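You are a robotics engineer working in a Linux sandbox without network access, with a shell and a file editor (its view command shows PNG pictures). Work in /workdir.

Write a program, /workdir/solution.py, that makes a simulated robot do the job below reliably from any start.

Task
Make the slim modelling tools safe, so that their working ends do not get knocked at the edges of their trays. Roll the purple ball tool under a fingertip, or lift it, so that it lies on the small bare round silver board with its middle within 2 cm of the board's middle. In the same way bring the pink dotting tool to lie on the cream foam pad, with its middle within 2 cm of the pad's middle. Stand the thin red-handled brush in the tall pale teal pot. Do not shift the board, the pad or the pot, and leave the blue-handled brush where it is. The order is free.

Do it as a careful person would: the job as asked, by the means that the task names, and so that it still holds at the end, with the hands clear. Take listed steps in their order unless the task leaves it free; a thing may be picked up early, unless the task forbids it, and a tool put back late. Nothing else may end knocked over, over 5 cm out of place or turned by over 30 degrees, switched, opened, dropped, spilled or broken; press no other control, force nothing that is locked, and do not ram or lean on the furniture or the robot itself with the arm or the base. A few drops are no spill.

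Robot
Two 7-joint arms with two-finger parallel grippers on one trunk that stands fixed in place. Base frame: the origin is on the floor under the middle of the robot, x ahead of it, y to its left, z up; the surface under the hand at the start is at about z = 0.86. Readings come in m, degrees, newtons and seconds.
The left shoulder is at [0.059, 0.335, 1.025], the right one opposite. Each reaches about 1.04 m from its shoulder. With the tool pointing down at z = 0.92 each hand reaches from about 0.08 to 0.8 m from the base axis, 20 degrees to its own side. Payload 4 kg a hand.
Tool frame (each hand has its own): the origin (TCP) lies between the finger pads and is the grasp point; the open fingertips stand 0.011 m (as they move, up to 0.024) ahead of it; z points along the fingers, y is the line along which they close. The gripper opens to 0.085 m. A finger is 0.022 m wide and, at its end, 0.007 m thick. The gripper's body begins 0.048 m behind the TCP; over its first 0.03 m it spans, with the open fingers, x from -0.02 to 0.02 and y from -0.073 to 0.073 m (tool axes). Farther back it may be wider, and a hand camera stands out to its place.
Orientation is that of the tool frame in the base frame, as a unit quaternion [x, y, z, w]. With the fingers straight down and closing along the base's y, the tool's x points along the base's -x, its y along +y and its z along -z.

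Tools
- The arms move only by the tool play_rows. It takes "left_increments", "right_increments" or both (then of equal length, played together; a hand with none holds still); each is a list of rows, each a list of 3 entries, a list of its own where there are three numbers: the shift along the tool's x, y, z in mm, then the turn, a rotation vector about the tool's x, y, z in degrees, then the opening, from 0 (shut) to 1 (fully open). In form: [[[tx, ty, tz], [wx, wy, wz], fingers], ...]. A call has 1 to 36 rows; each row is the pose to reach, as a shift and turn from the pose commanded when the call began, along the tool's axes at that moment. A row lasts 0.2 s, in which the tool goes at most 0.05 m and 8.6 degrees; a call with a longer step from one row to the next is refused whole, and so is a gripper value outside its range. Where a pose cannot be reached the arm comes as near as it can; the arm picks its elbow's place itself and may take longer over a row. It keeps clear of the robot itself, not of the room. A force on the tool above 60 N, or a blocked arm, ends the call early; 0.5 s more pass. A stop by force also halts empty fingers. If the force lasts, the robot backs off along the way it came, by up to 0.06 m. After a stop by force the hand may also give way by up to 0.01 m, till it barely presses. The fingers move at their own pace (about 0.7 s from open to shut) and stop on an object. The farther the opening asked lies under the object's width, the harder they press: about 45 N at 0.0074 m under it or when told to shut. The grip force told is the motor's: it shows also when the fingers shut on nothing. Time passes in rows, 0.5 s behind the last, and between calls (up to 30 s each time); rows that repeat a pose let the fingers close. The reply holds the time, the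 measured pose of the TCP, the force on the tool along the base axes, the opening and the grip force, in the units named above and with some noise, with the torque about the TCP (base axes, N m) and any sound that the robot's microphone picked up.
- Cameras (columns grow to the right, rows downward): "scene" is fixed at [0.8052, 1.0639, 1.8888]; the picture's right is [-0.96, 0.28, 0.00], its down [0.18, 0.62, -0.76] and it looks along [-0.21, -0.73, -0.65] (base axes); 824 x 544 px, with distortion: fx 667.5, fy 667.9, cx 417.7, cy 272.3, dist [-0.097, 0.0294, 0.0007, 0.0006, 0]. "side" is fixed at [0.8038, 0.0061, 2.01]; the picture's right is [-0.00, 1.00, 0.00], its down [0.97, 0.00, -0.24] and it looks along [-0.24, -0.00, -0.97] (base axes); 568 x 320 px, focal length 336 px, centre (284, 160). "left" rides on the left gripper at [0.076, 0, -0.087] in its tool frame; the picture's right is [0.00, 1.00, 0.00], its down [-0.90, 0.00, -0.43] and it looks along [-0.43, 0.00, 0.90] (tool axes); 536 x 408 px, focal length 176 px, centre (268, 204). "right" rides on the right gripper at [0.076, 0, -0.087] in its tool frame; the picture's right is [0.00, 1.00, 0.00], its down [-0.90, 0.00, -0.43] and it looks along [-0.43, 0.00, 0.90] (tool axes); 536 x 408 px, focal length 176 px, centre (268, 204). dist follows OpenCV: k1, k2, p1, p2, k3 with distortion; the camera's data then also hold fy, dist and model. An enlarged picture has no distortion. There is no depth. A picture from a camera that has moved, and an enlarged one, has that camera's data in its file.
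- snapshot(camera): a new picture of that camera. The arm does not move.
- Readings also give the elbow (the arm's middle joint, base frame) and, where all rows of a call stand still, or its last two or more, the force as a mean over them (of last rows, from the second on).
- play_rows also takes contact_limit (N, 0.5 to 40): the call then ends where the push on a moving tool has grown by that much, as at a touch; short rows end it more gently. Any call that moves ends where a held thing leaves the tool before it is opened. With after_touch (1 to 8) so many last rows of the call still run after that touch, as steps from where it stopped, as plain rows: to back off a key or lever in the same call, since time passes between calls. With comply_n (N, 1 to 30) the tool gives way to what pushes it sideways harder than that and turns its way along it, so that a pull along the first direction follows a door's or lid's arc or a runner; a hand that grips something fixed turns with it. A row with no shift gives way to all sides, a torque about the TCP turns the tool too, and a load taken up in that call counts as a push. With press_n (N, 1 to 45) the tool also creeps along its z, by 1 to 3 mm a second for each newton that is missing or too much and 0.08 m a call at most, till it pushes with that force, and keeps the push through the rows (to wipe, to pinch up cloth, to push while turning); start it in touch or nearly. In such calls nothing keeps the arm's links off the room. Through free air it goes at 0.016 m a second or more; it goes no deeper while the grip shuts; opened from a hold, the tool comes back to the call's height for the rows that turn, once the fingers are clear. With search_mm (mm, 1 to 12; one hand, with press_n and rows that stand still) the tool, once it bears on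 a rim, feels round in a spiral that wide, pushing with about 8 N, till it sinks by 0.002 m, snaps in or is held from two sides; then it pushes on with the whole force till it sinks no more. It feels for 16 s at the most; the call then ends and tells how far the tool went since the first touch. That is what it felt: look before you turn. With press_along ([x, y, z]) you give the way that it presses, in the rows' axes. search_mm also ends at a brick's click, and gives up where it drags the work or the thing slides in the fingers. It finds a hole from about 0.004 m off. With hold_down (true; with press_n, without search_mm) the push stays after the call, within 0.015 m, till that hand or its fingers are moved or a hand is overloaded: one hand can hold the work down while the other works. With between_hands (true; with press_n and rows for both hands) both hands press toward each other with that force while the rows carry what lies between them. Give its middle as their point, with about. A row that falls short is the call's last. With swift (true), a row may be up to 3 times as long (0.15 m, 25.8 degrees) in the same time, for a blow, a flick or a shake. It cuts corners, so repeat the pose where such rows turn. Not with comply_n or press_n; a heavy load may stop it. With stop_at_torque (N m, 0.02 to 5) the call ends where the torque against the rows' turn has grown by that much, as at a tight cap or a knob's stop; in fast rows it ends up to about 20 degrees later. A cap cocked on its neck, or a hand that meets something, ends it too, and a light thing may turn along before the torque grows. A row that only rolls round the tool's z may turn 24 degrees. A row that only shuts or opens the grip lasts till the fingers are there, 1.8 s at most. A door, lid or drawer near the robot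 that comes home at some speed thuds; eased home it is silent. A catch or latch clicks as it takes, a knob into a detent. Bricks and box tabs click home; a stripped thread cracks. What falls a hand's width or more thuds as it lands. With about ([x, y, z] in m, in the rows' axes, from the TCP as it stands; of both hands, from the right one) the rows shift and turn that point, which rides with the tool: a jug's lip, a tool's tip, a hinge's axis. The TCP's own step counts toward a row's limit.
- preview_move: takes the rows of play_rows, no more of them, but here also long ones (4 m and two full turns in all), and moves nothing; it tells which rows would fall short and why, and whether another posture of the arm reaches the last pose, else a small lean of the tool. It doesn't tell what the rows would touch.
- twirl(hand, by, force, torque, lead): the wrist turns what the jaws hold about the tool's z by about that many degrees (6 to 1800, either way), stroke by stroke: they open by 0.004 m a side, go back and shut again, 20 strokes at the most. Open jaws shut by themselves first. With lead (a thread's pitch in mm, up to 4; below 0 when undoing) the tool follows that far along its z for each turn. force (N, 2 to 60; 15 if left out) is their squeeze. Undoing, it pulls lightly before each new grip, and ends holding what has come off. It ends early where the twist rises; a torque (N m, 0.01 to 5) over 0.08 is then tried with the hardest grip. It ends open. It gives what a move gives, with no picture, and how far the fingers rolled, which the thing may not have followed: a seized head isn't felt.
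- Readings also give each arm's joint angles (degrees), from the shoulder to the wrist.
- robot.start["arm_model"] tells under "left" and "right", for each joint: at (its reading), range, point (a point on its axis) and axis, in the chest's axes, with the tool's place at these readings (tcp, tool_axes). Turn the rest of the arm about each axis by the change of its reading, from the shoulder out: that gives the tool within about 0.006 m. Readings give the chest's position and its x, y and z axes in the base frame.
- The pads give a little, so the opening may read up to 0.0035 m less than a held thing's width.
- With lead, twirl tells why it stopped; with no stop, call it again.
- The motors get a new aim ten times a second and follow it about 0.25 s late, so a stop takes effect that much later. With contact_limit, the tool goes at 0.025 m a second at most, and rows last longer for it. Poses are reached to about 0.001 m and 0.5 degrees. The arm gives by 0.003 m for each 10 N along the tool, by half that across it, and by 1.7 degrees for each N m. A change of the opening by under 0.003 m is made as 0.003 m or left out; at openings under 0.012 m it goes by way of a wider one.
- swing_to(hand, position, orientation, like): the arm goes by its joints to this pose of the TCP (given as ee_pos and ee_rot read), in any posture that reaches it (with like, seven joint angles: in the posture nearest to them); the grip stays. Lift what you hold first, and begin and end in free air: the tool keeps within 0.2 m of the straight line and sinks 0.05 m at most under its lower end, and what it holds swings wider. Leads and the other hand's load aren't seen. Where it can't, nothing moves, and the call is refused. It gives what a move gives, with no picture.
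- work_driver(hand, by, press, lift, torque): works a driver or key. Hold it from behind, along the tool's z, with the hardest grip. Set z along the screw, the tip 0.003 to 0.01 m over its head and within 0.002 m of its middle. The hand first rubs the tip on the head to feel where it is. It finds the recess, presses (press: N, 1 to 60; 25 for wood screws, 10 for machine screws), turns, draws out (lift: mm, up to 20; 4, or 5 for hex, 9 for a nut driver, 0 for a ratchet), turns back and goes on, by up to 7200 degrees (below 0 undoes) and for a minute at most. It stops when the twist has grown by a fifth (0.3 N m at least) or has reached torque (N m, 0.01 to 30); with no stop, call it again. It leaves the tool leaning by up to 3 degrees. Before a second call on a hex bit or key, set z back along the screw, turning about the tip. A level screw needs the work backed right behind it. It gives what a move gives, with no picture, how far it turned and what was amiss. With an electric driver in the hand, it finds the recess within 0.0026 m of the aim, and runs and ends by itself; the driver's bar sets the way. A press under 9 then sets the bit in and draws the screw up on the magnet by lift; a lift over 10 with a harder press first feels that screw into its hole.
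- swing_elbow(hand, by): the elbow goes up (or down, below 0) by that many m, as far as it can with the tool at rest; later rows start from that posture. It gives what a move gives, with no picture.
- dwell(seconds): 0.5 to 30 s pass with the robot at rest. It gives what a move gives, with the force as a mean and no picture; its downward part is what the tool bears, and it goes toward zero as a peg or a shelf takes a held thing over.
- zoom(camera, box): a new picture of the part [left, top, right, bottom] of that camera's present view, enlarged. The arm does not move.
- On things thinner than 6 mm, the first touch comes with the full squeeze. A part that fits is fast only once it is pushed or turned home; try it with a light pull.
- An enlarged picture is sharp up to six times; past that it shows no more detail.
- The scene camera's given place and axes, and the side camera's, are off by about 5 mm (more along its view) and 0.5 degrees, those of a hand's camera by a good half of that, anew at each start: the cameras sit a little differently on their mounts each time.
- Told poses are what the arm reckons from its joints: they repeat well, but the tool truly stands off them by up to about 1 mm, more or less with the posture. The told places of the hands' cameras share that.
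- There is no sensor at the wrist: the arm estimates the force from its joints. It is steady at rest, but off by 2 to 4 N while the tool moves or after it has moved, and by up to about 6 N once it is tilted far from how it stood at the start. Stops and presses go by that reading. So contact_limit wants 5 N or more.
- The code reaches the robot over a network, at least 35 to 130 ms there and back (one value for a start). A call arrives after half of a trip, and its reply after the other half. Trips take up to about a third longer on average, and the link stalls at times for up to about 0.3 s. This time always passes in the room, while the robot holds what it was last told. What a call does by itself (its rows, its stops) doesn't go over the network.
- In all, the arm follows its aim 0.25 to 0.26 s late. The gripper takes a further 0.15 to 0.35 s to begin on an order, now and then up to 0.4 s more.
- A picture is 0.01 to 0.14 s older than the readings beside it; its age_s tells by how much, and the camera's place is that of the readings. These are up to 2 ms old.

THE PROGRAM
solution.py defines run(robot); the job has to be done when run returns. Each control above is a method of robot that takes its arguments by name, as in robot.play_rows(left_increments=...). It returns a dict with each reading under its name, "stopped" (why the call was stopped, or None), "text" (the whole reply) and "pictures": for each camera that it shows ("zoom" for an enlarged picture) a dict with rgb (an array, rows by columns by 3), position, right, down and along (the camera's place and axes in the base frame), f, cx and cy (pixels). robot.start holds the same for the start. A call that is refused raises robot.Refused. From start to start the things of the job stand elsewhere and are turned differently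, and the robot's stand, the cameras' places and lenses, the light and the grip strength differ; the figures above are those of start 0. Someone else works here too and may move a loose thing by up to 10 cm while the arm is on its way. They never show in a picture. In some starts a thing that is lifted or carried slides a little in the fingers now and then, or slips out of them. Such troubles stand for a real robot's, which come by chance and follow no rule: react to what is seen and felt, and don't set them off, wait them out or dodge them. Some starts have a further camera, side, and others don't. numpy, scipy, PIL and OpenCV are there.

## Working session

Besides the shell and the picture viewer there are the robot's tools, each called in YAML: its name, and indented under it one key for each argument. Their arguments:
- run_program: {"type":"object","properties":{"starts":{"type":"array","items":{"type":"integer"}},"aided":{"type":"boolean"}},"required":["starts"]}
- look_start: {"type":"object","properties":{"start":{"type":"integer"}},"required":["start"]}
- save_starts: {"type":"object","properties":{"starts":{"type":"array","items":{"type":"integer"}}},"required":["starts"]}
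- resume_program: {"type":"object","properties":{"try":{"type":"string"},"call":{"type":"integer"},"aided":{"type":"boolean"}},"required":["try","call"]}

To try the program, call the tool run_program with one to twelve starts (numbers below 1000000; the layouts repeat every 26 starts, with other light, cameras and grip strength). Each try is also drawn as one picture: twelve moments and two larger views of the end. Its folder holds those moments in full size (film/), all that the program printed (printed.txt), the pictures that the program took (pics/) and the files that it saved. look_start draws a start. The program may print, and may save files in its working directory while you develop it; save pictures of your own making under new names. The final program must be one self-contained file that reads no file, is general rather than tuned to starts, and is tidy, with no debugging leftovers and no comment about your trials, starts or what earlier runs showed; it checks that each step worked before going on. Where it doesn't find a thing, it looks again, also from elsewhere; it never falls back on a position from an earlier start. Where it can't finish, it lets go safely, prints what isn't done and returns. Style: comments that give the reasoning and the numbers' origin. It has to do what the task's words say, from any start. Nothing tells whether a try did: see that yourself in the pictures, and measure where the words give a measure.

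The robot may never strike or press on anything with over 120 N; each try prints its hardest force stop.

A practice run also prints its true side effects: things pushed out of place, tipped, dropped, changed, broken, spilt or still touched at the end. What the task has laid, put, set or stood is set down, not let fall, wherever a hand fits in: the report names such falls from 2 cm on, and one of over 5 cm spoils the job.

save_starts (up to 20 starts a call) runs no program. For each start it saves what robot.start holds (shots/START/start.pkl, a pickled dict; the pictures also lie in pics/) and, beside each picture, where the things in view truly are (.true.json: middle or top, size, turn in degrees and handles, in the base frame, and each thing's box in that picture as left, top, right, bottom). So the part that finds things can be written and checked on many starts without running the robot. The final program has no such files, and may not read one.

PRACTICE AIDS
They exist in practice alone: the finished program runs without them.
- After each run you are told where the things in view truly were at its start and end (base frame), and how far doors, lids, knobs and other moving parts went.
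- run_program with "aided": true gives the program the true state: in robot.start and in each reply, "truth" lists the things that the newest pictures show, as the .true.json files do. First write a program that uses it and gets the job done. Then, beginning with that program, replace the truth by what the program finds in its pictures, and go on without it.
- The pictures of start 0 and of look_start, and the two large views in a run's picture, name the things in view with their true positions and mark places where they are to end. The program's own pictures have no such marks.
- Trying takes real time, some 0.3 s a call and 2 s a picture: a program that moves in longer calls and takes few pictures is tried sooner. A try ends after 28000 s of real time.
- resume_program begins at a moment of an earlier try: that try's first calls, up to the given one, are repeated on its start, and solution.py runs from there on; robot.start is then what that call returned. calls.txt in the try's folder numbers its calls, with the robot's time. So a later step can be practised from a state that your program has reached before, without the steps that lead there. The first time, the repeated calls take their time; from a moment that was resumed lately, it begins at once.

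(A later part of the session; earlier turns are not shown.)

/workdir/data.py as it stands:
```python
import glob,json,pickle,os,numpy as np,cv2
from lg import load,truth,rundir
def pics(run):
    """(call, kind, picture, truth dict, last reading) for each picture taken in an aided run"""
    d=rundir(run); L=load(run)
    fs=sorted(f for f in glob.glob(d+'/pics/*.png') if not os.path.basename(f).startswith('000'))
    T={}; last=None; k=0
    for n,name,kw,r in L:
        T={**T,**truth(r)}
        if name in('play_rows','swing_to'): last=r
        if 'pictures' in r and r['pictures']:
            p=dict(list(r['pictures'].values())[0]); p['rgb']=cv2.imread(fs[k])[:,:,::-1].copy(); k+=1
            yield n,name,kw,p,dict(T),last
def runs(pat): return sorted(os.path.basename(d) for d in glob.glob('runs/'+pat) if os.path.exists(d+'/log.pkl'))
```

```bash
cd /workdir && sed -n '/FAKE pot/,$p' runs/014_start55/notes.txt | cut -c1-150 | head -24; for r in 58 64 65 68; do grep -A6 'FAKE pot' runs/014_start$r/notes.txt | grep -v 'finger\|red br' | cut -c1-100; done; python3 ev.py '014_*' | cut -c1-420
```

```text
137 FAKE pot (0.4978,-0.5384,0.955 az0 s0.61)
138 take BrushGrasp(station=0.135, toward_handle=True, pitch=25) clear 20 route [0.45 -0.25 0.92 f-44] [0.45 -0.25 1.11 f-44] [0.50 -0.54 1.14 f-115]
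142 finger_offset -0.1
142 sight red brush (0.4870,-0.2867,0.864 az135 s0.96)
151 sight pot None
155 sight pot (0.4918,-0.4414,0.955 az0 s0.54)
157 sight pot None
172 sight pot None
192 sight pot (0.4908,-0.4404,0.955 az0 s0.62)
192 stands False
196 sight red brush (0.4873,-0.2896,0.864 az135 s0.96)
197 turntable (0.7518,-0.5321,0.923 az0 s0.97)
198 take BrushGrasp(station=0.135, toward_handle=True, pitch=25) clear 20 route [0.45 -0.25 0.92 f-45] [0.45 -0.25 1.11 f-45] [0.49 -0.44 1.14 f-124]
202 finger_offset -0.2
202 sight red brush (0.4869,-0.2868,0.864 az135 s0.96)
211 sight pot (0.4948,-0.4384,0.955 az0 s0.54)
211 held end [0.1128 0.     0.0779] angle 25 len 0.1620 0.1640
222 sight pot (0.4908,-0.4394,0.955 az0 s0.68)
222 stands True
227 sight ball tool (0.5453,0.1903,0.877 az75 s0.98)
227 sight board (0.5453,0.1918,0.872 az0 s0.92)
232 sight dotting tool (0.4934,-0.0726,0.877 az89 s0.99)
232 sight pad (0.5002,-0.0703,0.872 az90 s0.80)
235 sight pot (0.4918,-0.4394,0.955 az0 s0.65)
161 FAKE pot (0.2433,-0.2806,0.955 az0 s0.70)
162 take BrushGrasp(station=0.135, toward_handle=True, pitch=25) clear 20 route [0.40 -0.15 0.92 f-4
175 sight pot None
179 sight pot (0.3223,-0.3096,0.955 az0 s0.61)
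181 sight pot (0.3233,-0.3106,0.955 az0 s0.35)
298 FAKE pot (0.3923,-0.4544,0.955 az0 s0.69)
299 take BrushGrasp(station=0.135, toward_handle=True, pitch=25) clear 20 route [0.40 -0.21 0.92 f-4
312 sight pot None
316 sight pot (0.4063,-0.3714,0.955 az0 s0.53)
318 sight pot None
143 FAKE pot (0.3598,-0.3191,0.955 az0 s0.62)
144 take BrushGrasp(station=0.135, toward_handle=True, pitch=25) clear 20 route [0.46 -0.43 0.92 f-1
157 sight pot (0.3948,-0.2731,0.955 az0 s0.45)
157 held end [0.1101 0.0005 0.0766] angle 25 len 0.1595 0.1605
160 sight pot (0.3958,-0.2721,0.955 az0 s0.49)
142 FAKE pot (0.3348,-0.3131,0.955 az0 s0.76)
143 take BrushGrasp(station=0.135, toward_handle=True, pitch=25) clear 20 route [0.53 -0.37 0.92 f89
156 sight pot (0.3688,-0.2671,0.955 az0 s0.56)
156 held end [ 0.1137 -0.001   0.0783] angle 25 len 0.1660 0.1660
159 sight pot (0.3688,-0.2661,0.955 az0 s0.61)
014_start52 
014_start55 
014_start58 127:brush SLIP at z0.92 t239.1; 148:brush slid [ 3 -1 -1] w0.0094->0.0094 z[0.914, 0.931]
014_start64 69:STOP stopped in row 14 (left hand): the force on the tool changed; 84:STOP stopped in row 14 (left hand): the force on the tool changed; 99:STOP stopped in row 15 (left hand): the force on the tool changed; 114:STOP stopped in row 14 (left hand): the force on the tool changed; 129:STOP stopped in row 14 (left hand): the force on the tool changed; 144:STOP stopped in row 14 (left hand): the force on the
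014_start65 
014_start68 
```

```bash
cd /workdir && ls && cat build.sh && wc -l src/*.py && cat src/a_head.py src/b_see.py
```

```text
build.sh
cast.py
col.py
core.py
data.py
ev.py
ev2.py
geo.py
lg.py
m2.py
m3.py
mont.py
pics
res.py
runs
shots
solution.py
src
start0
t2.py
t_all.py
t_clear.py
t_plan.py
t_potfeat.py
t_rand.py
t_rand2.py
t_slim.py
t_tt.py
test_cal.py
test_start.py
truth.py
zs.py
#!/bin/bash
cd /workdir; cat src/[a-y]_*.py > core.py; cp core.py solution.py
[ "$1" = dbg ] && cat src/z_debug.py >> solution.py
python3 -c "import ast;ast.parse(open('solution.py').read())"
   91 src/a_head.py
  250 src/b_see.py
  259 src/c_move.py
  218 src/d_plan.py
  359 src/e_job.py
   66 src/z_debug.py
   21 src/z_fake.py
   33 src/z_stage.py
 1297 total
"""Centre the two modelling tools on their trays and stand the red brush in its pot.

The hand cameras do the measuring.  A picture is redrawn as a map of the level plane in which
the wanted thing lies, so that its known size and shape pick it out from things of like colour.
Every thing is looked at again just before the hand closes on it or lets go over it, and every
step is checked by a further look and repeated if it has not worked.

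Lengths are in metres and angles in degrees, in the robot's base frame.
"""
from contextlib import suppress
from dataclasses import dataclass
from itertools import islice

import cv2
import numpy as np
from scipy.optimize import least_squares
from scipy.spatial.transform import Rotation

UP = np.array([0.0, 0.0, 1.0])

# ---------------------------------------------------------------------------------------------
# The things (sizes measured in enlarged pictures)
# ---------------------------------------------------------------------------------------------

BENCH_Z = 0.860
TRAY_Z = BENCH_Z + 0.012            # top of the board and of the pad alike
BOARD_RADIUS = 0.076
PAD_SIZE = (0.170, 0.120)
POT_RIM_Z = BENCH_Z + 0.095
POT_FLOOR_Z = BENCH_Z + 0.008
POT_MOUTH, POT_RADIUS = 0.033, 0.037
PLATE_RADIUS = 0.138                # the cake turntable's plate, which overhangs the bench
PLATE_Z = (BENCH_Z + 0.056, BENCH_Z + 0.073)
BRUSH_LENGTH = 0.225                # handle 0.165, ferrule 0.031, bristles 0.029


@dataclass(frozen=True)
class Slim:
    """The coloured part of a slim tool: its hue, and its width at stations along its length."""
    name: str
    hue: tuple
    stations: tuple
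    widths: tuple

    @property
    def length(self):
        return self.stations[-1]

    @property
    def radius(self):
        return max(self.widths) / 2

    def width_at(self, station):
        return np.interp(station, self.stations, self.widths)


BALL_TOOL = Slim("ball tool", (246, 298), (0, 0.022, 0.038, 0.091, 0.107, 0.129),
                 (0.005, 0.0065, 0.0105, 0.0105, 0.0065, 0.005))
DOTTING_TOOL = Slim("dotting tool", (302, 350), (0, 0.025, 0.041, 0.094, 0.110, 0.135),
                    (0.0045, 0.006, 0.010, 0.010, 0.006, 0.0045))
BRUSH = Slim("red brush", (352, 382), (0, 0.070, 0.137, 0.165), (0.003, 0.0065, 0.009, 0.0072))


def unit(azimuth):
    """The level unit vector at this angle from the base's x axis."""
    return np.array([np.cos(np.radians(azimuth)), np.sin(np.radians(azimuth)), 0.0])


def azimuth_of(vector):
    return float(np.degrees(np.arctan2(vector[1], vector[0])))


def wrap(angle, period=360):
    return (angle + period / 2) % period - period / 2


def level_distance(a, b):
    return float(np.hypot(a[0] - b[0], a[1] - b[1]))


def at_height(point, z):
    return np.array([point[0], point[1], z])


@dataclass
class Found:
    """A thing seen: its middle, the azimuth of its length and how well it matched (0 to 1)."""
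    middle: np.ndarray
    azimuth: float
    score: float


# ---------------------------------------------------------------------------------------------
# Seeing
# ---------------------------------------------------------------------------------------------

WOOD = np.array([218, 166, 112])      # the bench's colour in neutral light
EDGE_BAND = 0.016       # width of the bands in and outside an outline that are compared


def project(picture, points):
    """Pixel coordinates of points; those behind the camera or far out of view land outside."""
    offset = np.asarray(points, float) - picture["position"]
    depth = np.maximum(offset @ picture["along"], 1e-3)
    x = np.clip(offset @ picture["right"] / depth, -2, 2)
    y = np.clip(offset @ picture["down"] / depth, -2, 2)
    if "dist" in picture:
        k1, k2, p1, p2, k3 = picture["dist"]
        r2 = x * x + y * y
        radial = 1 + r2 * (k1 + r2 * (k2 + r2 * k3))
        x, y = (x * radial + 2 * p1 * x * y + p2 * (r2 + 2 * x * x),
                y * radial + p1 * (r2 + 2 * y * y) + 2 * p2 * x * y)
    return np.stack([picture["f"] * x + picture["cx"],
                     picture.get("fy", picture["f"]) * y + picture["cy"]], axis=-1)


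def balanced(picture):
    """The picture with its exposure and colour cast evened out.  The wooden bench is the
    yardstick: it fills a good part of every view and is the most orange thing in it."""
    pixels = np.float32(picture["rgb"][::3, ::3]).reshape(-1, 3)
    pixels = pixels[pixels.sum(axis=1) >= np.percentile(pixels.sum(axis=1), 30)]
    orange = (pixels[:, 0] - pixels[:, 2]) / (pixels.sum(axis=1) + 20)
    wood = np.median(pixels[orange >= np.percentile(orange, 85)], axis=0)
    return {**picture, "rgb": np.float32(picture["rgb"] * (WOOD / np.maximum(wood, 1)))}


def ramp(value, low, high):
    """0 at `low` and 1 at `high`: a threshold with a soft edge."""
    return np.clip((value - low) / (high - low), 0, 1).astype(np.float32)


class Colours:
    """A picture's colours at points in space, as shares of the brightness, which shade leaves alone."""

    def __init__(self, picture, points):
        pixels = (project(picture, points) - 0.5).astype(np.float32)
        rows, columns = picture["rgb"].shape[:2]
        self.rgb = cv2.remap(picture["rgb"], pixels[..., 0], pixels[..., 1], cv2.INTER_LINEAR)
        self.inside = ((pixels >= 0) & (pixels <= [columns - 1, rows - 1])).all(axis=-1)
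        red, green, blue = np.moveaxis(self.rgb, -1, 0)
        self.light = (red + green + blue) / 3
        total = 3 * self.light + 20       # the 20 keeps the grain of dark parts from counting
        self.red = (red - green) / total            # wood 0.09, pot -0.12, cutting mat -0.27
        self.yellow = (green - blue) / total        # wood 0.10, pad 0.04, board 0
        self.magenta = self.red - self.yellow       # the three tools 0.15 or more, their grounds 0
        # Black is the gripper, and hides what lies behind it.
        self.seen = self.inside & (self.rgb.max(axis=-1) > 70)


class Map(Colours):
    """A picture redrawn as a square map of the level plane through `middle`."""

    def __init__(self, picture, middle, half, step):
        self.middle, self.step, self.n = np.asarray(middle, float), step, int(half / step)
        x, y = np.meshgrid(*[np.arange(-self.n, self.n + 1) * step] * 2)
        self.points = self.middle + np.stack([x, y, np.zeros_like(x)], axis=-1)
        self.off_middle = np.hypot(x, y)
        super().__init__(picture, self.points)
        self.wood = (ramp(self.yellow, 0.055, 0.080) * ramp(self.red, -0.05, -0.02)
                     * ramp(self.magenta, 0.09, 0.06))
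        # White, silver or cream, and also a tool that lies on such a thing.
        self.pale = (1 - self.wood) * ramp(self.red, -0.08, -0.04) * ramp(self.light, 65, 100)

    def offsets(self, half):
        """x and y of the cells of a template that reaches this far."""
        n = int(half / self.step) + 1
        return np.meshgrid(*[np.arange(-n, n + 1) * self.step] * 2)

    def mean(self, image, template, least):
        """The image's mean under a template set on each point, over the part that is seen; it
        is scaled down where that is less than the share `least` of the template."""
        kernel = np.float32(template / template.sum())
        share, total = (cv2.filter2D(np.float32(layer), -1, kernel, borderType=cv2.BORDER_CONSTANT)
                        for layer in (self.seen, image * self.seen))
        return total / np.maximum(share, least)

    def pale_on_wood(self, outside, least):
        """How well each point is the middle of a pale shape with bare bench round it.  `outside`
        is the template's distance from the outline, which blur and side walls widen by 2 mm."""
        outside = outside - 0.002
        return (self.mean(self.pale, (outside < 0) & (outside > -EDGE_BAND), least)
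                + self.mean(self.wood, (outside > 0) & (outside < EDGE_BAND), least) - 1)

    def best(self, score, radius, azimuth=0.0):
        """The place with the highest score within this radius of the map's middle."""
        score = np.where(self.off_middle <= radius, score, -1)
        cell = np.unravel_index(np.argmax(score), score.shape)
        return Found(self.points[cell], azimuth, float(score[cell]))


def cell_size(radius):
    """Close looks are mapped finely, searches of the whole bench coarsely."""
    return 0.0015 if radius < 0.16 else 0.003


def find_board(picture, near, radius):
    """A pale disc of the board's size."""
    top = Map(picture, at_height(near, TRAY_Z), radius + 0.1, cell_size(radius))
    found = top.best(top.pale_on_wood(np.hypot(*top.offsets(0.095)) - BOARD_RADIUS, 0.7), radius)
    return found if found.score > 0.6 else None


def find_pad(picture, near, radius):
    """A pale oblong of the pad's size."""
    top = Map(picture, at_height(near, TRAY_Z), radius + 0.12, 1.5 * cell_size(radius))
    x, y = top.offsets(0.126)

    def turned(azimuth):
        c, s, _ = unit(azimuth)
        outside = np.maximum(abs(c * x + s * y) - PAD_SIZE[0] / 2, abs(c * y - s * x) - PAD_SIZE[1] / 2)
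        return top.best(top.pale_on_wood(outside, 0.7), radius, azimuth)

    rough = max((turned(a) for a in range(0, 180, 15)), key=lambda f: f.score)
    found = max((turned(rough.azimuth + a) for a in range(-6, 7, 3)), key=lambda f: f.score)
    return found if found.score > 0.6 else None


def find_turntable(picture, near, radius):
    """The round white plate under the cake, by as much of its edge as is in view.  Its rounded
    edge makes it look 4 mm smaller than it is."""
    top = Map(picture, at_height(near, PLATE_Z[0] + 0.007), radius + 0.16, cell_size(radius))
    found = top.best(top.pale_on_wood(np.hypot(*top.offsets(0.16)) - PLATE_RADIUS + 0.004, 0.35), radius)
    return found if found.score > 0.35 else None


def find_pot(picture, near, radius):
    """A greyish teal disc at the height of the pot's rim, with a bright edge all round."""
    top = Map(picture, at_height(near, POT_RIM_Z), radius + 0.05, cell_size(radius) / 1.5)
    r = np.hypot(*top.offsets(0.04))
    rim, within = (r > POT_MOUTH - 0.001) & (r < POT_RADIUS), (r > 0.025) & (r < POT_MOUTH - 0.002)
    teal = ramp(top.red, -0.02, -0.045) * ramp(top.red, -0.20, -0.15)
    top.seen |= top.inside & (teal > 0.5)       # the pot's inside is dark too, but not grey
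    brightness = np.log(top.light + 10)
    contrast = top.mean(brightness, rim, 0.1) - top.mean(brightness, within, 0.1)
    found = top.best(ramp(top.mean(teal, r < POT_MOUTH - 0.002, 0.6), 0.5, 0.8)
                     * ramp(top.mean(ramp(top.light, 100, 140), rim, 0.6), 0.5, 0.8) * contrast, radius)
    return found if found.score > 0.15 else None


def streaks(top, length, radius):
    """The map's best narrow reddish streaks of this length, one for each place, best first."""
    image = np.float32(np.clip(top.magenta, 0, 0.2) * top.seen)
    size, aside = image.shape[0], round(0.010 / top.step)
    candidates = []
    for azimuth in range(0, 180, 3):
        turn = cv2.getRotationMatrix2D((top.n, top.n), azimuth, 1)
        strip = cv2.blur(cv2.warpAffine(image, turn, (size, size)), (round(0.014 / top.step), 1))
        ridge = strip - np.maximum(np.roll(strip, aside, axis=0), np.roll(strip, -aside, axis=0))
        score = cv2.blur(ramp(ridge, 0.01, 0.08), (round(length / top.step), 1))
        # Where the streak is longer than the window, the stronger part decides.
        score += cv2.blur(ridge, (round(length / top.step), 1))
        for _ in range(2):      # two tools may lie side by side
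            found = top.best(score, radius, azimuth)
            along, across, _ = found.middle - top.middle
            row = top.n + round(across / top.step)
            score[max(row - 2 * aside, 0):row + 2 * aside] = 0
            found.middle = top.middle + along * unit(azimuth) + across * unit(azimuth + 90)
            candidates.append(found)
    distinct = []
    for found in sorted(candidates, key=lambda f: -f.score):
        if found.score > 0.3 and all(level_distance(found.middle, f.middle) > 0.05 for f in distinct):
            distinct.append(found)
    return distinct[:4]


def fit_slim(picture, slim, rough):
    """Fit the tool's outline to a streak.  Returns the place and the hue of its thick part."""
    s, t = np.meshgrid(np.arange(-1, 1, 0.01) * (slim.length / 2 + 0.03), np.arange(-0.012, 0.012, 0.0006))
    ahead, aside = unit(rough.azimuth), unit(rough.azimuth + 90)
    strip = Colours(picture, rough.middle + s[..., None] * ahead + t[..., None] * aside)
    s, t, value = s[strip.seen], t[strip.seen], np.clip(strip.magenta[strip.seen], -0.03, 0.22)
    blur = 0.0004 + 0.4 * np.linalg.norm(rough.middle - picture["position"]) / picture["f"]

    def outline(shift, offset, slope):
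        station = s - shift + slim.length / 2
        across, half = t - offset - slope * s, slim.width_at(station) / 2
        return ((np.tanh((across + half) / blur) - np.tanh((across - half) / blur))
                * (np.tanh(station / 0.002) - np.tanh((station - slim.length) / 0.002)) / 4)

    fit = least_squares(lambda p: p[3] * outline(*p[:3]) + p[4] - value, [0, 0, 0, 0.15, 0],
                        x_scale=[0.005, 0.001, 0.02, 0.05, 0.02], max_nfev=30)
    shift, offset, slope = fit.x[:3]
    shape = outline(shift, offset, slope)
    if shape.max() < 0.2:
        return None, None
    core = np.median(strip.rgb[strip.seen][shape > 0.85 * shape.max()], axis=0)
    hue = cv2.cvtColor(np.float32([[core]]), cv2.COLOR_RGB2HSV)[0, 0, 0]
    return Found(rough.middle + shift * ahead + (offset + slope * shift) * aside,
                 rough.azimuth + np.degrees(np.arctan(slope)), np.corrcoef(shape, value)[0, 1]), hue


def find_slim(picture, slim, near, radius):
    """The middle of a lying tool's coloured part.  `near` gives the height of its axis.  The
    brush's handle tapers, so its azimuth points from the handle's end to the bristles."""
    top = Map(picture, near, radius + slim.length / 2 + 0.01, cell_size(radius))
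    matches = []
    for streak in streaks(top, slim.length, radius):
        for flip in (0, 180):
            found, hue = fit_slim(picture, slim, Found(streak.middle, streak.azimuth + flip, 0))
            if found and found.score > 0.7 and (hue - slim.hue[0]) % 360 < slim.hue[1] - slim.hue[0]:
                matches.append(found)
    return max(matches, key=lambda f: f.score, default=None)


def finger_offset(picture, position, rotation, opening):
    """How far along the tool's y the middle between the fingertips seems to lie in a hand
    camera's picture.  It truly lies at 0, so this is the error in the camera's told place."""
    y, z = np.meshgrid(np.arange(-0.07, 0.0701, 0.0002), np.arange(-0.015, 0.025, 0.001))
    local = np.stack([np.zeros_like(y), y, z], axis=-1)
    strip = Colours(picture, position + local @ rotation.as_matrix().T)
    edges = np.gradient(ramp(strip.rgb.max(axis=-1), 40, 110), axis=1)
    edges *= abs(abs(y) - opening / 2) < 0.02
    # A row convolved with itself peaks at twice the place about which it is mirrored.
    mirror = -sum(np.convolve(row, row, "same") for row in edges)
    mirror[abs(y[0]) > 0.018] = 0
    return y[0, np.argmax(mirror)] / 2


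def find_handle(picture, pose, pinched, angle):
    """The held brush's handle, supposing that it runs through the point `pinched` at this angle
    from the tool's x toward its z.  Returns its end, in the tool's frame, and its length."""
    c, s, _ = unit(angle)
    along, across = np.meshgrid(np.arange(-0.07, 0.19, 0.0005), np.arange(-0.008, 0.008, 0.0005))
    points = pinched + along[..., None] * [c, 0, s] + across[..., None] * [0, 1, 0]
    strip = Colours(picture, pose.place(points))
    # The stretch in which red most outweighs all else; the shade between the fingers counts little.
    surplus = np.cumsum(np.where(strip.magenta.max(axis=0) > 0.12, 1, -0.2 - 0.8 * strip.seen.mean(axis=0)))
    end = np.argmax(surplus - np.minimum.accumulate(surplus))
    ferrule = np.argmin(surplus[:end + 1])
    return (points[np.argmax(strip.magenta[:, max(end - 24, 0):end + 1].sum(axis=1)), end],
            along[0, end] - along[0, ferrule])


def brush_stands(picture, pot):
    """Seen from above, a standing brush is red inside the mouth and leaves it to one side only."""
    top = Map(picture, pot.middle, 0.05, 0.001)
    red = top.magenta > 0.1
    outside = (top.points - pot.middle)[red & (abs(top.off_middle - 0.044) < 0.006)]
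    # Half its width over half the mouth is 60 square millimetres.
    return bool(np.count_nonzero(red & (top.off_middle < POT_MOUTH - 0.003)) > 60
                and len(outside) > 20 and np.linalg.norm(outside.mean(axis=0)) > 0.03)
```

```bash
cd /workdir && cat src/c_move.py src/d_plan.py
```

```text
# ---------------------------------------------------------------------------------------------
# Moving
# ---------------------------------------------------------------------------------------------

FULL_OPENING = 0.085
TIP_AHEAD, TIP_HALF_WIDTH = 0.024, 0.011        # the fingertips when nearly shut, from the TCP
UPPER_ARM, FOREARM, WRIST_TO_TCP = 0.421, 0.314, 0.3095     # from the arm model
TRAVEL_Z = BENCH_Z + 0.25       # the fingertips then pass 4 cm over the cake, the tallest thing
TOUCH = 7.0                     # N; the force reading is off by up to 6 N


class Trouble(Exception):
    """A step has not worked; the text says how."""


class Missed(Trouble):
    """The fingers did not get hold of a thing."""


@dataclass
class Pose:
    """A place of the TCP.  `facing` is the azimuth of the hand's camera side, and `pitch` tips
    the fingers from straight down toward that side.  The fingers always close level."""
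    position: np.ndarray
    facing: float
    pitch: float = 0.0

    @property
    def axes(self):
        """The tool's x, y and z as rows."""
        ahead, (c, s, _) = unit(self.facing), unit(self.pitch)
        return np.array([c * ahead + s * UP, unit(self.facing - 90), s * ahead - c * UP])

    @property
    def rotation(self):
        return Rotation.from_matrix(self.axes.T)

    def place(self, points):
        """From the tool's frame into the base frame."""
        return self.position + np.asarray(points) @ self.axes

    def local(self, points):
        """From the base frame into the tool's frame."""
        return (np.asarray(points) - self.position) @ self.axes.T

    def moved(self, shift):
        return Pose(self.position + shift, self.facing, self.pitch)

    def backed(self, distance):
        """Drawn back along the fingers."""
        return self.moved(-distance * self.axes[2])

    def backed_to(self, z):
        return self.backed(max(z - self.position[2], 0) / unit(self.pitch)[0])


def pose_with(point, at, facing, pitch):
    """The pose that brings a point of the tool's frame to a place."""
    turned = Pose(np.zeros(3), facing, pitch)
    return turned.moved(at - turned.place(point))


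class Hand:
    """One arm with its gripper and camera."""

    def __init__(self, robot, side):
        self.robot, self.side, self.reading = robot, side, robot.start
        self.shoulder = np.add(robot.start["chest position"], robot.start["arm_model"][side]["point"][1])
        self.opening = FULL_OPENING
        self.trail = []             # the poses passed since the fingers last moved
        self.camera_error = 0.0
        # The camera in the tool's frame, for aiming enlarged pictures.
        picture, inverse = robot.start["pictures"][side], self.rotation.inv()
        self.camera = {**picture, "position": inverse.apply(picture["position"] - self.position),
                       **{axis: inverse.apply(picture[axis]) for axis in ("right", "down", "along")}}

    @property
    def position(self):
        return np.array(self.reading[f"{self.side}_ee_pos"])

    @property
    def rotation(self):
        return Rotation.from_quat(self.reading[f"{self.side}_ee_rot"])

    @property
    def pose(self):
        x, y, z = self.rotation.as_matrix().T
        return Pose(self.position, azimuth_of(y) + 90, np.degrees(np.arctan2(x[2], -z[2])))

    @property
    def holding(self):
        """Shut on nothing, the opening reads 0; on the thinnest part gripped it reads 3 mm or more."""
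        return self.opening == 0 and self.reading[f"{self.side}_width"] > 0.002

    def heading(self, pose):
        """The azimuth in which the arm is stretched out."""
        return azimuth_of(pose.backed(WRIST_TO_TCP).position - self.shoulder)

    def can_reach(self, pose):
        """Whether the arm, elbow up, takes this pose with some margin to its limits (full
        stretch 0.735, wrist bend 117, wrist roll 175).  A nearly straight wrist can roll any way."""
        x, _, z = pose.axes
        wrist = pose.position - WRIST_TO_TCP * z - self.shoulder
        span = np.linalg.norm(wrist)
        if not 0.29 < span < 0.715:
            return False
        line = wrist / span
        upward = UP - line[2] * line
        along = (UPPER_ARM ** 2 - FOREARM ** 2 + span ** 2) / (2 * span)
        elbow = along * line + np.sqrt(UPPER_ARM ** 2 - along ** 2) * upward / np.linalg.norm(upward)
        forearm = (wrist - elbow) / FOREARM
        bend = np.degrees(np.arccos(forearm @ z))
        return bend < 20 or (bend < 110 and forearm @ x > unit(bend)[1] * unit(140)[0])

    def drawn_in(self, pose):
        """The pose, shifted toward the shoulder by as little as brings it within reach."""
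        shifted = (pose.moved(-by * unit(self.heading(pose))) for by in np.arange(0, 0.15, 0.01))
        return next(filter(self.can_reach, shifted), pose)

    def sweep(self, start, end):
        """The change of facing, taken the way round that keeps off the wrist roll's end stop,
        which lies where the camera points back along the arm."""
        before, after = self.heading(start), self.heading(end)
        return wrap(end.facing - after) - wrap(start.facing - before) + wrap(after - before)

    def steps(self, start, end, step, turn):
        """How many steps of this mean length and turn lead from one pose to the other."""
        return int(max(np.linalg.norm(end.position - start.position) / step,
                       np.hypot(self.sweep(start, end), end.pitch - start.pitch) / turn)) + 1

    def between(self, start, end, shares):
        sweep = self.sweep(start, end)
        return [Pose(start.position + share * (end.position - start.position), start.facing + share * sweep,
                     start.pitch + share * (end.pitch - start.pitch)) for share in shares]

    def along(self, route, step, turn):
        """A route's poses with more of them in between."""
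        return route[:1] + [pose for start, end in zip(route, route[1:]) for pose in self.between(
            start, end, np.linspace(0, 1, self.steps(start, end, step, turn) + 1)[1:])]

    def rows(self, poses):
        """The argument that play_rows and preview_move take for these poses."""
        inverse, rows, last = self.rotation.inv(), [], np.zeros(3)
        for pose in poses:
            turn = (inverse * pose.rotation).as_rotvec(degrees=True)
            if np.linalg.norm(turn - last) > 180:       # go on past half a turn, not back round
                turn *= 1 - 360 / np.linalg.norm(turn)
            rows.append([(1000 * inverse.apply(pose.position - self.position)).tolist(), turn.tolist(),
                         self.opening / FULL_OPENING])
            last = turn
        return {f"{self.side}_increments": rows}

    def can_follow(self, poses):
        """Ask the arm itself, since its posture, and so its reach, depend on the way it has come."""
        samples = self.along([self.pose, *poses], 0.3, 45)[1:]
        try:
            return "every row is in reach" in self.robot.preview_move(**self.rows(samples))["text"]
        except self.robot.Refused:
            return False

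    def glide(self, end, step, **options):
        """Go straight to a pose, easing in and out; returns why it was stopped, if it was.  The
        middle rows are 1.5 times the mean, so `step` and 5.5 degrees keep within a row's limits."""
        start = self.pose
        count = self.steps(start, end, step, 5.5)
        calls = -(-count // 30)
        time = np.linspace(0, 1, -(-count // calls) + 1)[1:]
        for call in range(calls):
            poses = self.between(start, end, (call + time * time * (3 - 2 * time)) / calls)
            # The arm follows a quarter of a second late: two rows more let it settle.
            was_holding = self.holding
            self.reading = self.robot.play_rows(**self.rows(poses + poses[-1:] * 2), **options)
            if was_holding and not self.holding:
                raise Trouble("it slipped out of the fingers")
            if self.reading["stopped"]:
                break
        return self.reading["stopped"]

    def move(self, *poses):
        """Go through free air from pose to pose."""
        for pose in poses:
            self.trail.append(self.pose)
            stopped = self.glide(pose, 0.02 if self.holding else 0.03)
            if stopped:
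                raise Trouble(f"a move was stopped: {stopped}")
            if np.linalg.norm(self.position - pose.position) > 0.01:
                raise Trouble("the arm could not reach a pose")

    def feel(self, pose):
        """Go slowly to a pose near things.  At a touch, stop and ease off, so that the fingers
        drag nothing along when they move.  Returns how far from the pose it touched, else 0."""
        start = self.pose
        self.trail.append(start)
        if not self.glide(pose, 0.003, contact_limit=TOUCH):
            return 0.0
        short = np.linalg.norm(self.position - pose.position)
        back = start.position - pose.position
        self.glide(self.pose.moved(0.002 * back / np.linalg.norm(back)), 0.003)
        return float(short)

    def set_fingers(self, opening):
        self.opening, self.trail = opening, []
        self.reading = self.robot.play_rows(
            **{f"{self.side}_increments": [[[0, 0, 0], [0, 0, 0], opening / FULL_OPENING]] * 3})

    def rise(self, z):
        """Draw the hand back along its fingers to this height, or as near as it gets."""
        if self.position[2] < z - 0.005:
            self.trail.append(self.pose)
            self.glide(self.drawn_in(self.pose.backed_to(z)), 0.03)

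    def park(self):
        """Go high up on the arm's own side, into the elbow-up posture with the wrist roll in the
        middle of its range.  A swing may sink by 5 cm, so it begins that much higher."""
        home = Pose(np.array([0.44, 0.45 * np.sign(self.shoulder[1]), TRAVEL_Z + 0.05]), 0)
        self.rise(home.position[2])
        try:
            self.reading = self.robot.swing_to(
                hand=self.side, position=home.position.tolist(),
                orientation=home.rotation.as_quat().tolist(), like=[-16, 12, 0, 75, 0, 93, 16])
        except self.robot.Refused:
            self.glide(home, 0.03)

    @property
    def twisted(self):
        """The arm places its elbow itself, and over many moves may wind its upper arm round."""
        return abs(self.reading[f"{self.side}_joint angles"][2]) > 60

    def corrected(self, picture):
        shift = self.camera_error * self.rotation.apply([0, 1, 0])
        return balanced({**picture, "position": picture["position"] - shift})

    def snapshot(self):
        return self.corrected(self.robot.snapshot(camera=self.side)["pictures"][self.side])

    def look(self, target, half, calibrate=False):
        """An enlarged picture of all within `half` of a target.  With `calibrate`, the camera's
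        told place is first corrected by where the fingertips appear in it."""
        ring = target + half * np.array([unit(azimuth) for azimuth in range(0, 360, 30)])
        pixels = project(self.camera, self.rotation.inv().apply(ring - self.position))
        size = np.array(self.camera["rgb"].shape[1::-1])
        low = np.clip(pixels.min(axis=0), 0, size - 40)
        high = np.clip(pixels.max(axis=0), low + 40, size)
        picture = self.robot.zoom(camera=self.side, box=[int(v) for v in (*low, *high)])["pictures"]["zoom"]
        if calibrate:
            self.camera_error = finger_offset(balanced(picture), self.position, self.rotation, self.opening)
        return self.corrected(picture)

    def view_of(self, target, z):
        """A pose at this height, as upright as reach allows, with the target in the middle of
        the part of the picture that the gripper leaves free (5 cm to the camera's side)."""
        facing = azimuth_of(target - self.shoulder)
        views = [pose_with([0.05, 0, 0], target, facing, pitch).backed_to(z) for pitch in range(0, 51, 10)]
        view = next(filter(self.can_reach, views), None)
        if view is None:
            raise Trouble("it lies out of reach")
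        return view


# ---------------------------------------------------------------------------------------------
# Planning
# ---------------------------------------------------------------------------------------------

# The arm stands off its told place by up to 1 mm, and a fingertip that touches a tray drags it
# along.  The tools' axes lie 5 mm up, the thinner brush's 4 mm, so the tips still get below them.
TOOL_GAP, BRUSH_GAP = 0.0025, 0.001
TOOL_OPENING = 0.028
HOVER = 0.045           # from a pinch back to where the hand takes its last look
LIFT = 0.035            # over the trays and what lies on them, yet under the turntable's plate
AMPLE = 0.020           # more clearance than this counts for nothing
WHOLE_BRUSH = np.linspace(0, BRUSH_LENGTH, 16)
LEAN = 26               # of the brush as it is stood in the pot; left alone there it leans by 36


def gripper_points(opening):
    """Points on the hand's outline in the tool's frame, from its sections across z."""
    w = opening / 2
    sections = [  # z, least x, greatest x, half width in y
        (0.024, -0.011, 0.011, w + 0.007), (0.0175, -0.011, 0.011, w + 0.013),
        (0.0, -0.012, 0.012, w + 0.016), (-0.012, -0.0135, 0.0135, w + 0.024),
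        (-0.023, -0.0135, 0.0135, w + 0.031), (-0.036, -0.0195, 0.0195, w + 0.038),
        (-0.050, -0.02, 0.02, w + 0.046), (-0.069, -0.02, 0.02, 0.066),
        (-0.085, -0.038, 0.038, 0.042), (-0.085, -0.054, 0.097, 0.022), (-0.117, -0.054, 0.097, 0.022),
        (-0.137, -0.045, 0.077, 0.045), (-0.168, -0.045, 0.077, 0.045), (-0.22, -0.045, 0.045, 0.045)]
    return np.array([(x, y, z) for z, low, high, half in sections
                     for x in np.linspace(low, high, 3 + int((high - low) / 0.03))
                     for y in np.linspace(-half, half, 5)])


def brush_point(brush, station):
    """The point or points of a lying brush that far from the end of its handle."""
    return brush.middle + np.multiply.outer(station - BRUSH.length / 2, unit(brush.azimuth))


def clearance(points, cylinders):
    """The least distance from points to upright cylinders (middle, radius, bottom, top)."""
    least = AMPLE
    for middle, radius, bottom, top in cylinders:
        out = np.hypot(points[..., 0] - middle[0], points[..., 1] - middle[1]) - radius
        over = np.maximum(bottom - points[..., 2], points[..., 2] - top)
        distance = np.hypot(np.maximum(out, 0), np.maximum(over, 0)) + np.minimum(np.maximum(out, over), 0)
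        least = min(least, distance.min())
    return least


def route_clearance(hand, route, points, cylinders):
    """The least clearance of points of the tool's frame along a route; -1 if it is out of reach."""
    if not all(map(hand.can_reach, hand.along(route, 0.06, 25))):
        return -1.0
    return clearance(np.array([pose.place(points) for pose in hand.along(route, 0.015, 8)]), cylinders)


def pinch(point, tip_z, facing, pitch=0):
    """The pose that has the fingertips' lowest corners at this height over a point."""
    corner = [-TIP_HALF_WIDTH * np.sign(pitch), 0, TIP_AHEAD]
    return pose_with(corner, at_height(point, tip_z), facing, pitch)


def approach(hand, grasp):
    """The way down to a grasp: from the travelling height, by the place of the last look."""
    return [hand.drawn_in(grasp.backed_to(TRAVEL_Z)), grasp.backed(HOVER), grasp]


def carrying_routes(hand, start, goal, z):
    """Ways from one pose to another at height z; some first step aside, as from under the plate."""
    for aside in [[]] + [[start.moved(by * unit(azimuth))] for by in (0.04, 0.08) for azimuth in range(0, 360, 45)]:
        raised = [hand.drawn_in(end.moved(UP * (z - end.position[2])))
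                  for end in (*(aside or [start]), goal) if end.position[2] < z]
        yield [start, *aside, *raised, goal]


def clear_route(hand, start, goal, z, points, cylinders):
    """The first of those ways that is nearly as clear as its own beginning, or None."""
    enough = clearance(start.place(points), cylinders) - 0.003
    return next((route for route in carrying_routes(hand, start, goal, z)
                 if route_clearance(hand, route, points, cylinders) >= enough), None)


class Floor:
    """How much bare bench there is round each place, as far as any of the pictures shows it."""

    def __init__(self, pictures, brush, half, step):
        maps = [Map(picture, at_height(brush.middle, BENCH_Z), half, step) for picture in pictures]
        self.map = maps[0]
        bare = np.uint8(np.any([(top.wood > 0.5) & top.seen for top in maps], axis=0))
        # The red brush is not in its own way.
        cv2.line(bare, *map(tuple, self.cells(brush_point(brush, WHOLE_BRUSH[[0, -1]])).tolist()), 1, round(0.02 / step))
        self.room = step * cv2.distanceTransform(np.pad(cv2.medianBlur(bare, 3), 1), cv2.DIST_L2, 5)[1:-1, 1:-1]

    def cells(self, points):
        cells = np.rint((points - self.map.middle)[..., :2] / self.map.step).astype(int) + self.map.n
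        return np.clip(cells, 0, 2 * self.map.n)

    def room_at(self, points):
        cells = self.cells(points)
        return self.room[cells[..., 1], cells[..., 0]]


@dataclass(frozen=True)
class BrushGrasp:
    """A pinch at a station along the brush, with the camera toward the handle or the bristles."""
    station: float
    toward_handle: bool
    pitch: float

    @property
    def opening(self):
        """Only 5 mm to spare on each side, as the blue brush and the turntable may be close by."""
        return float(BRUSH.width_at(self.station)) + 0.010

    @property
    def awkwardness(self):
        """The room worth giving up for an upright pinch near the brush's centre of weight."""
        return 0.05 * abs(self.station - 0.13) + 0.00005 * self.pitch + 4 * self.thinness

    @property
    def thinness(self):
        """Under 6 mm the fingertips easily ride over the handle, and must go down to the bench."""
        return max(0.006 - BRUSH.width_at(self.station), 0)

    def pose(self, brush):
        point = brush_point(brush, self.station)
        return pinch(point, point[2] - BRUSH.radius + BRUSH_GAP - self.thinness,
                     brush.azimuth + 180 * self.toward_handle, self.pitch)

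    def held(self, brush, station):
        """Where a station of the brush is in the tool's frame."""
        return self.pose(brush).local(brush_point(brush, station))

    def outline(self, brush):
        """The points of the shut hand and of the brush in it."""
        return np.vstack([gripper_points(BRUSH.width_at(self.station)), self.held(brush, WHOLE_BRUSH)])

    def clearance(self, hand, brush, cylinders):
        pose = self.pose(brush)
        return route_clearance(hand, [*approach(hand, pose), pose.moved(UP * LIFT)],
                               gripper_points(self.opening), cylinders)

    def room(self, hand, brush, cylinders, floor):
        """The room for the hand and for its fingertips, whichever is less.  The tips are placed
        by a close look and need little: just touching something counts as 8 mm for the hand."""
        tips = self.pose(brush).place([(x, side * (self.opening / 2 + 0.007), TIP_AHEAD)
                                       for x in (-TIP_HALF_WIDTH, 0, TIP_HALF_WIDTH) for side in (-1, 1)])
        free = self.clearance(hand, brush, cylinders)
        return min(free, 0.008 + 2 * floor.room_at(tips).min()) + 0.1 * free


# To stand the brush up, the hand holds its thick part and leans toward the bristles.  It then
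# needs little tilt over the pot, and its camera sees both the handle's end and the pot's mouth.
STANDING_GRASPS = [BrushGrasp(station, True, pitch) for pitch in (30, 25, 35) for station in (0.135, 0.145)]
# To bring it to a place where that can be done, any pinch on the handle or the ferrule will do.
FETCHING_GRASPS = [BrushGrasp(station / 1000, toward_handle, pitch) for station in (*range(25, 176, 15), 187)
                   for pitch in range(0, 51, 10) for toward_handle in (False, True)]


def resting_places(hand, brush, floor):
    """Places on bare bench for the brush, best first and unlike each other."""
    middles = floor.map.points[::5, ::5].reshape(-1, 3) + UP * BRUSH.radius
    reach = middles - hand.shoulder
    headings = np.degrees(np.arctan2(reach[:, 1], reach[:, 0]))
    places = []
    for azimuth in range(0, 360, 15):
        line = brush_point(Found(np.zeros(3), azimuth, 0), WHOLE_BRUSH)
        room = floor.room_at(middles[:, None] + line).min(axis=1)
        # Room to roll counts most; then a short way, a small turn, and an arm that is at ease when
        # it takes the brush again: half stretched, and with its wrist rolled by a quarter turn at most.
        merit = (np.minimum(room, 0.07) - 0.05 * np.linalg.norm(middles - brush.middle, axis=1)
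                 - 0.00003 * abs(wrap(azimuth - brush.azimuth))
                 - 0.2 * np.maximum(0.42 - np.hypot(reach[:, 0], reach[:, 1]), 0)
                 - 0.0005 * np.maximum(abs(wrap(azimuth + 180 - headings)) - 90, 0))
        places += [Found(middles[i], azimuth, merit[i]) for i in np.flatnonzero(room > 0.02)]
    given = []
    for place in sorted(places, key=lambda place: -place.score):
        if all(level_distance(place.middle, other.middle) > 0.04 or abs(wrap(place.azimuth - other.azimuth)) > 20
               for other in given):
            given.append(place)
            yield place


def fetching_routes(hand, brush, grasp, cylinders, floor):
    """Pairs of a resting place and a clear way to it.  Ways 6 cm over the bench come first: they
    clear the flat things even if the brush droops, and it has not far to fall if it slips."""
    usable = (place for place in resting_places(hand, brush, floor)
              if all(g.clearance(hand, place, cylinders) >= AMPLE for g in (STANDING_GRASPS[0], grasp)))
    places = list(islice(usable, 12))
    for z in (BENCH_Z + TIP_AHEAD + 0.06, TRAVEL_Z):
        for place in places:
            route = clear_route(hand, grasp.pose(brush).moved(UP * LIFT), grasp.pose(place).moved(UP * LIFT),
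                                z, grasp.outline(brush), cylinders)
            if route:
                yield place, route


def into_pot(pot, end, angle, facing):
    """Poses that bring the handle's end to where the camera sees the whole mouth behind it (high
    enough for a brush that has drooped), over the mouth, into it, and down beside the wall, so
    that the brush, once let go, has only a little way to tip before it rests on the opposite
    rim.  `end` and `angle` tell how the brush sits in the hand, as in find_handle."""
    return [pose_with(end, at_height(pot.middle + aside * unit(facing), z), facing, LEAN + angle - 90)
            for aside, z in ((0.040, POT_RIM_Z + 0.055), (-0.008, POT_RIM_Z + 0.020),
                             (-0.008, POT_RIM_Z - 0.012), (0.020, POT_FLOOR_Z + 0.004))]


def standing_routes(hand, brush, grasp, pot, cylinders):
    """Clear ways from the lifted brush to the pot, each with the poses into it; least turn first.
    The hand stands sideways to its arm there, as its wrist cannot bend far enough otherwise."""
    start, heading = grasp.pose(brush).moved(UP * LIFT), azimuth_of(pot.middle - hand.shoulder)
    ways = [into_pot(pot, grasp.held(brush, 0), grasp.pitch, heading + roll)
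            for roll in (110, -110, 90, -90, 130, -130, 70, -70)]
    for way in sorted(ways, key=lambda way: abs(hand.sweep(start, way[0])) // 90):
        way = [hand.drawn_in(way[0]), *way[1:], way[-1].backed_to(TRAVEL_Z)]
        if route_clearance(hand, way, gripper_points(0.03), cylinders) > 0.012:
            route = clear_route(hand, start, way[0], TRAVEL_Z, grasp.outline(brush), cylinders)
            if route:
                yield route, way
```

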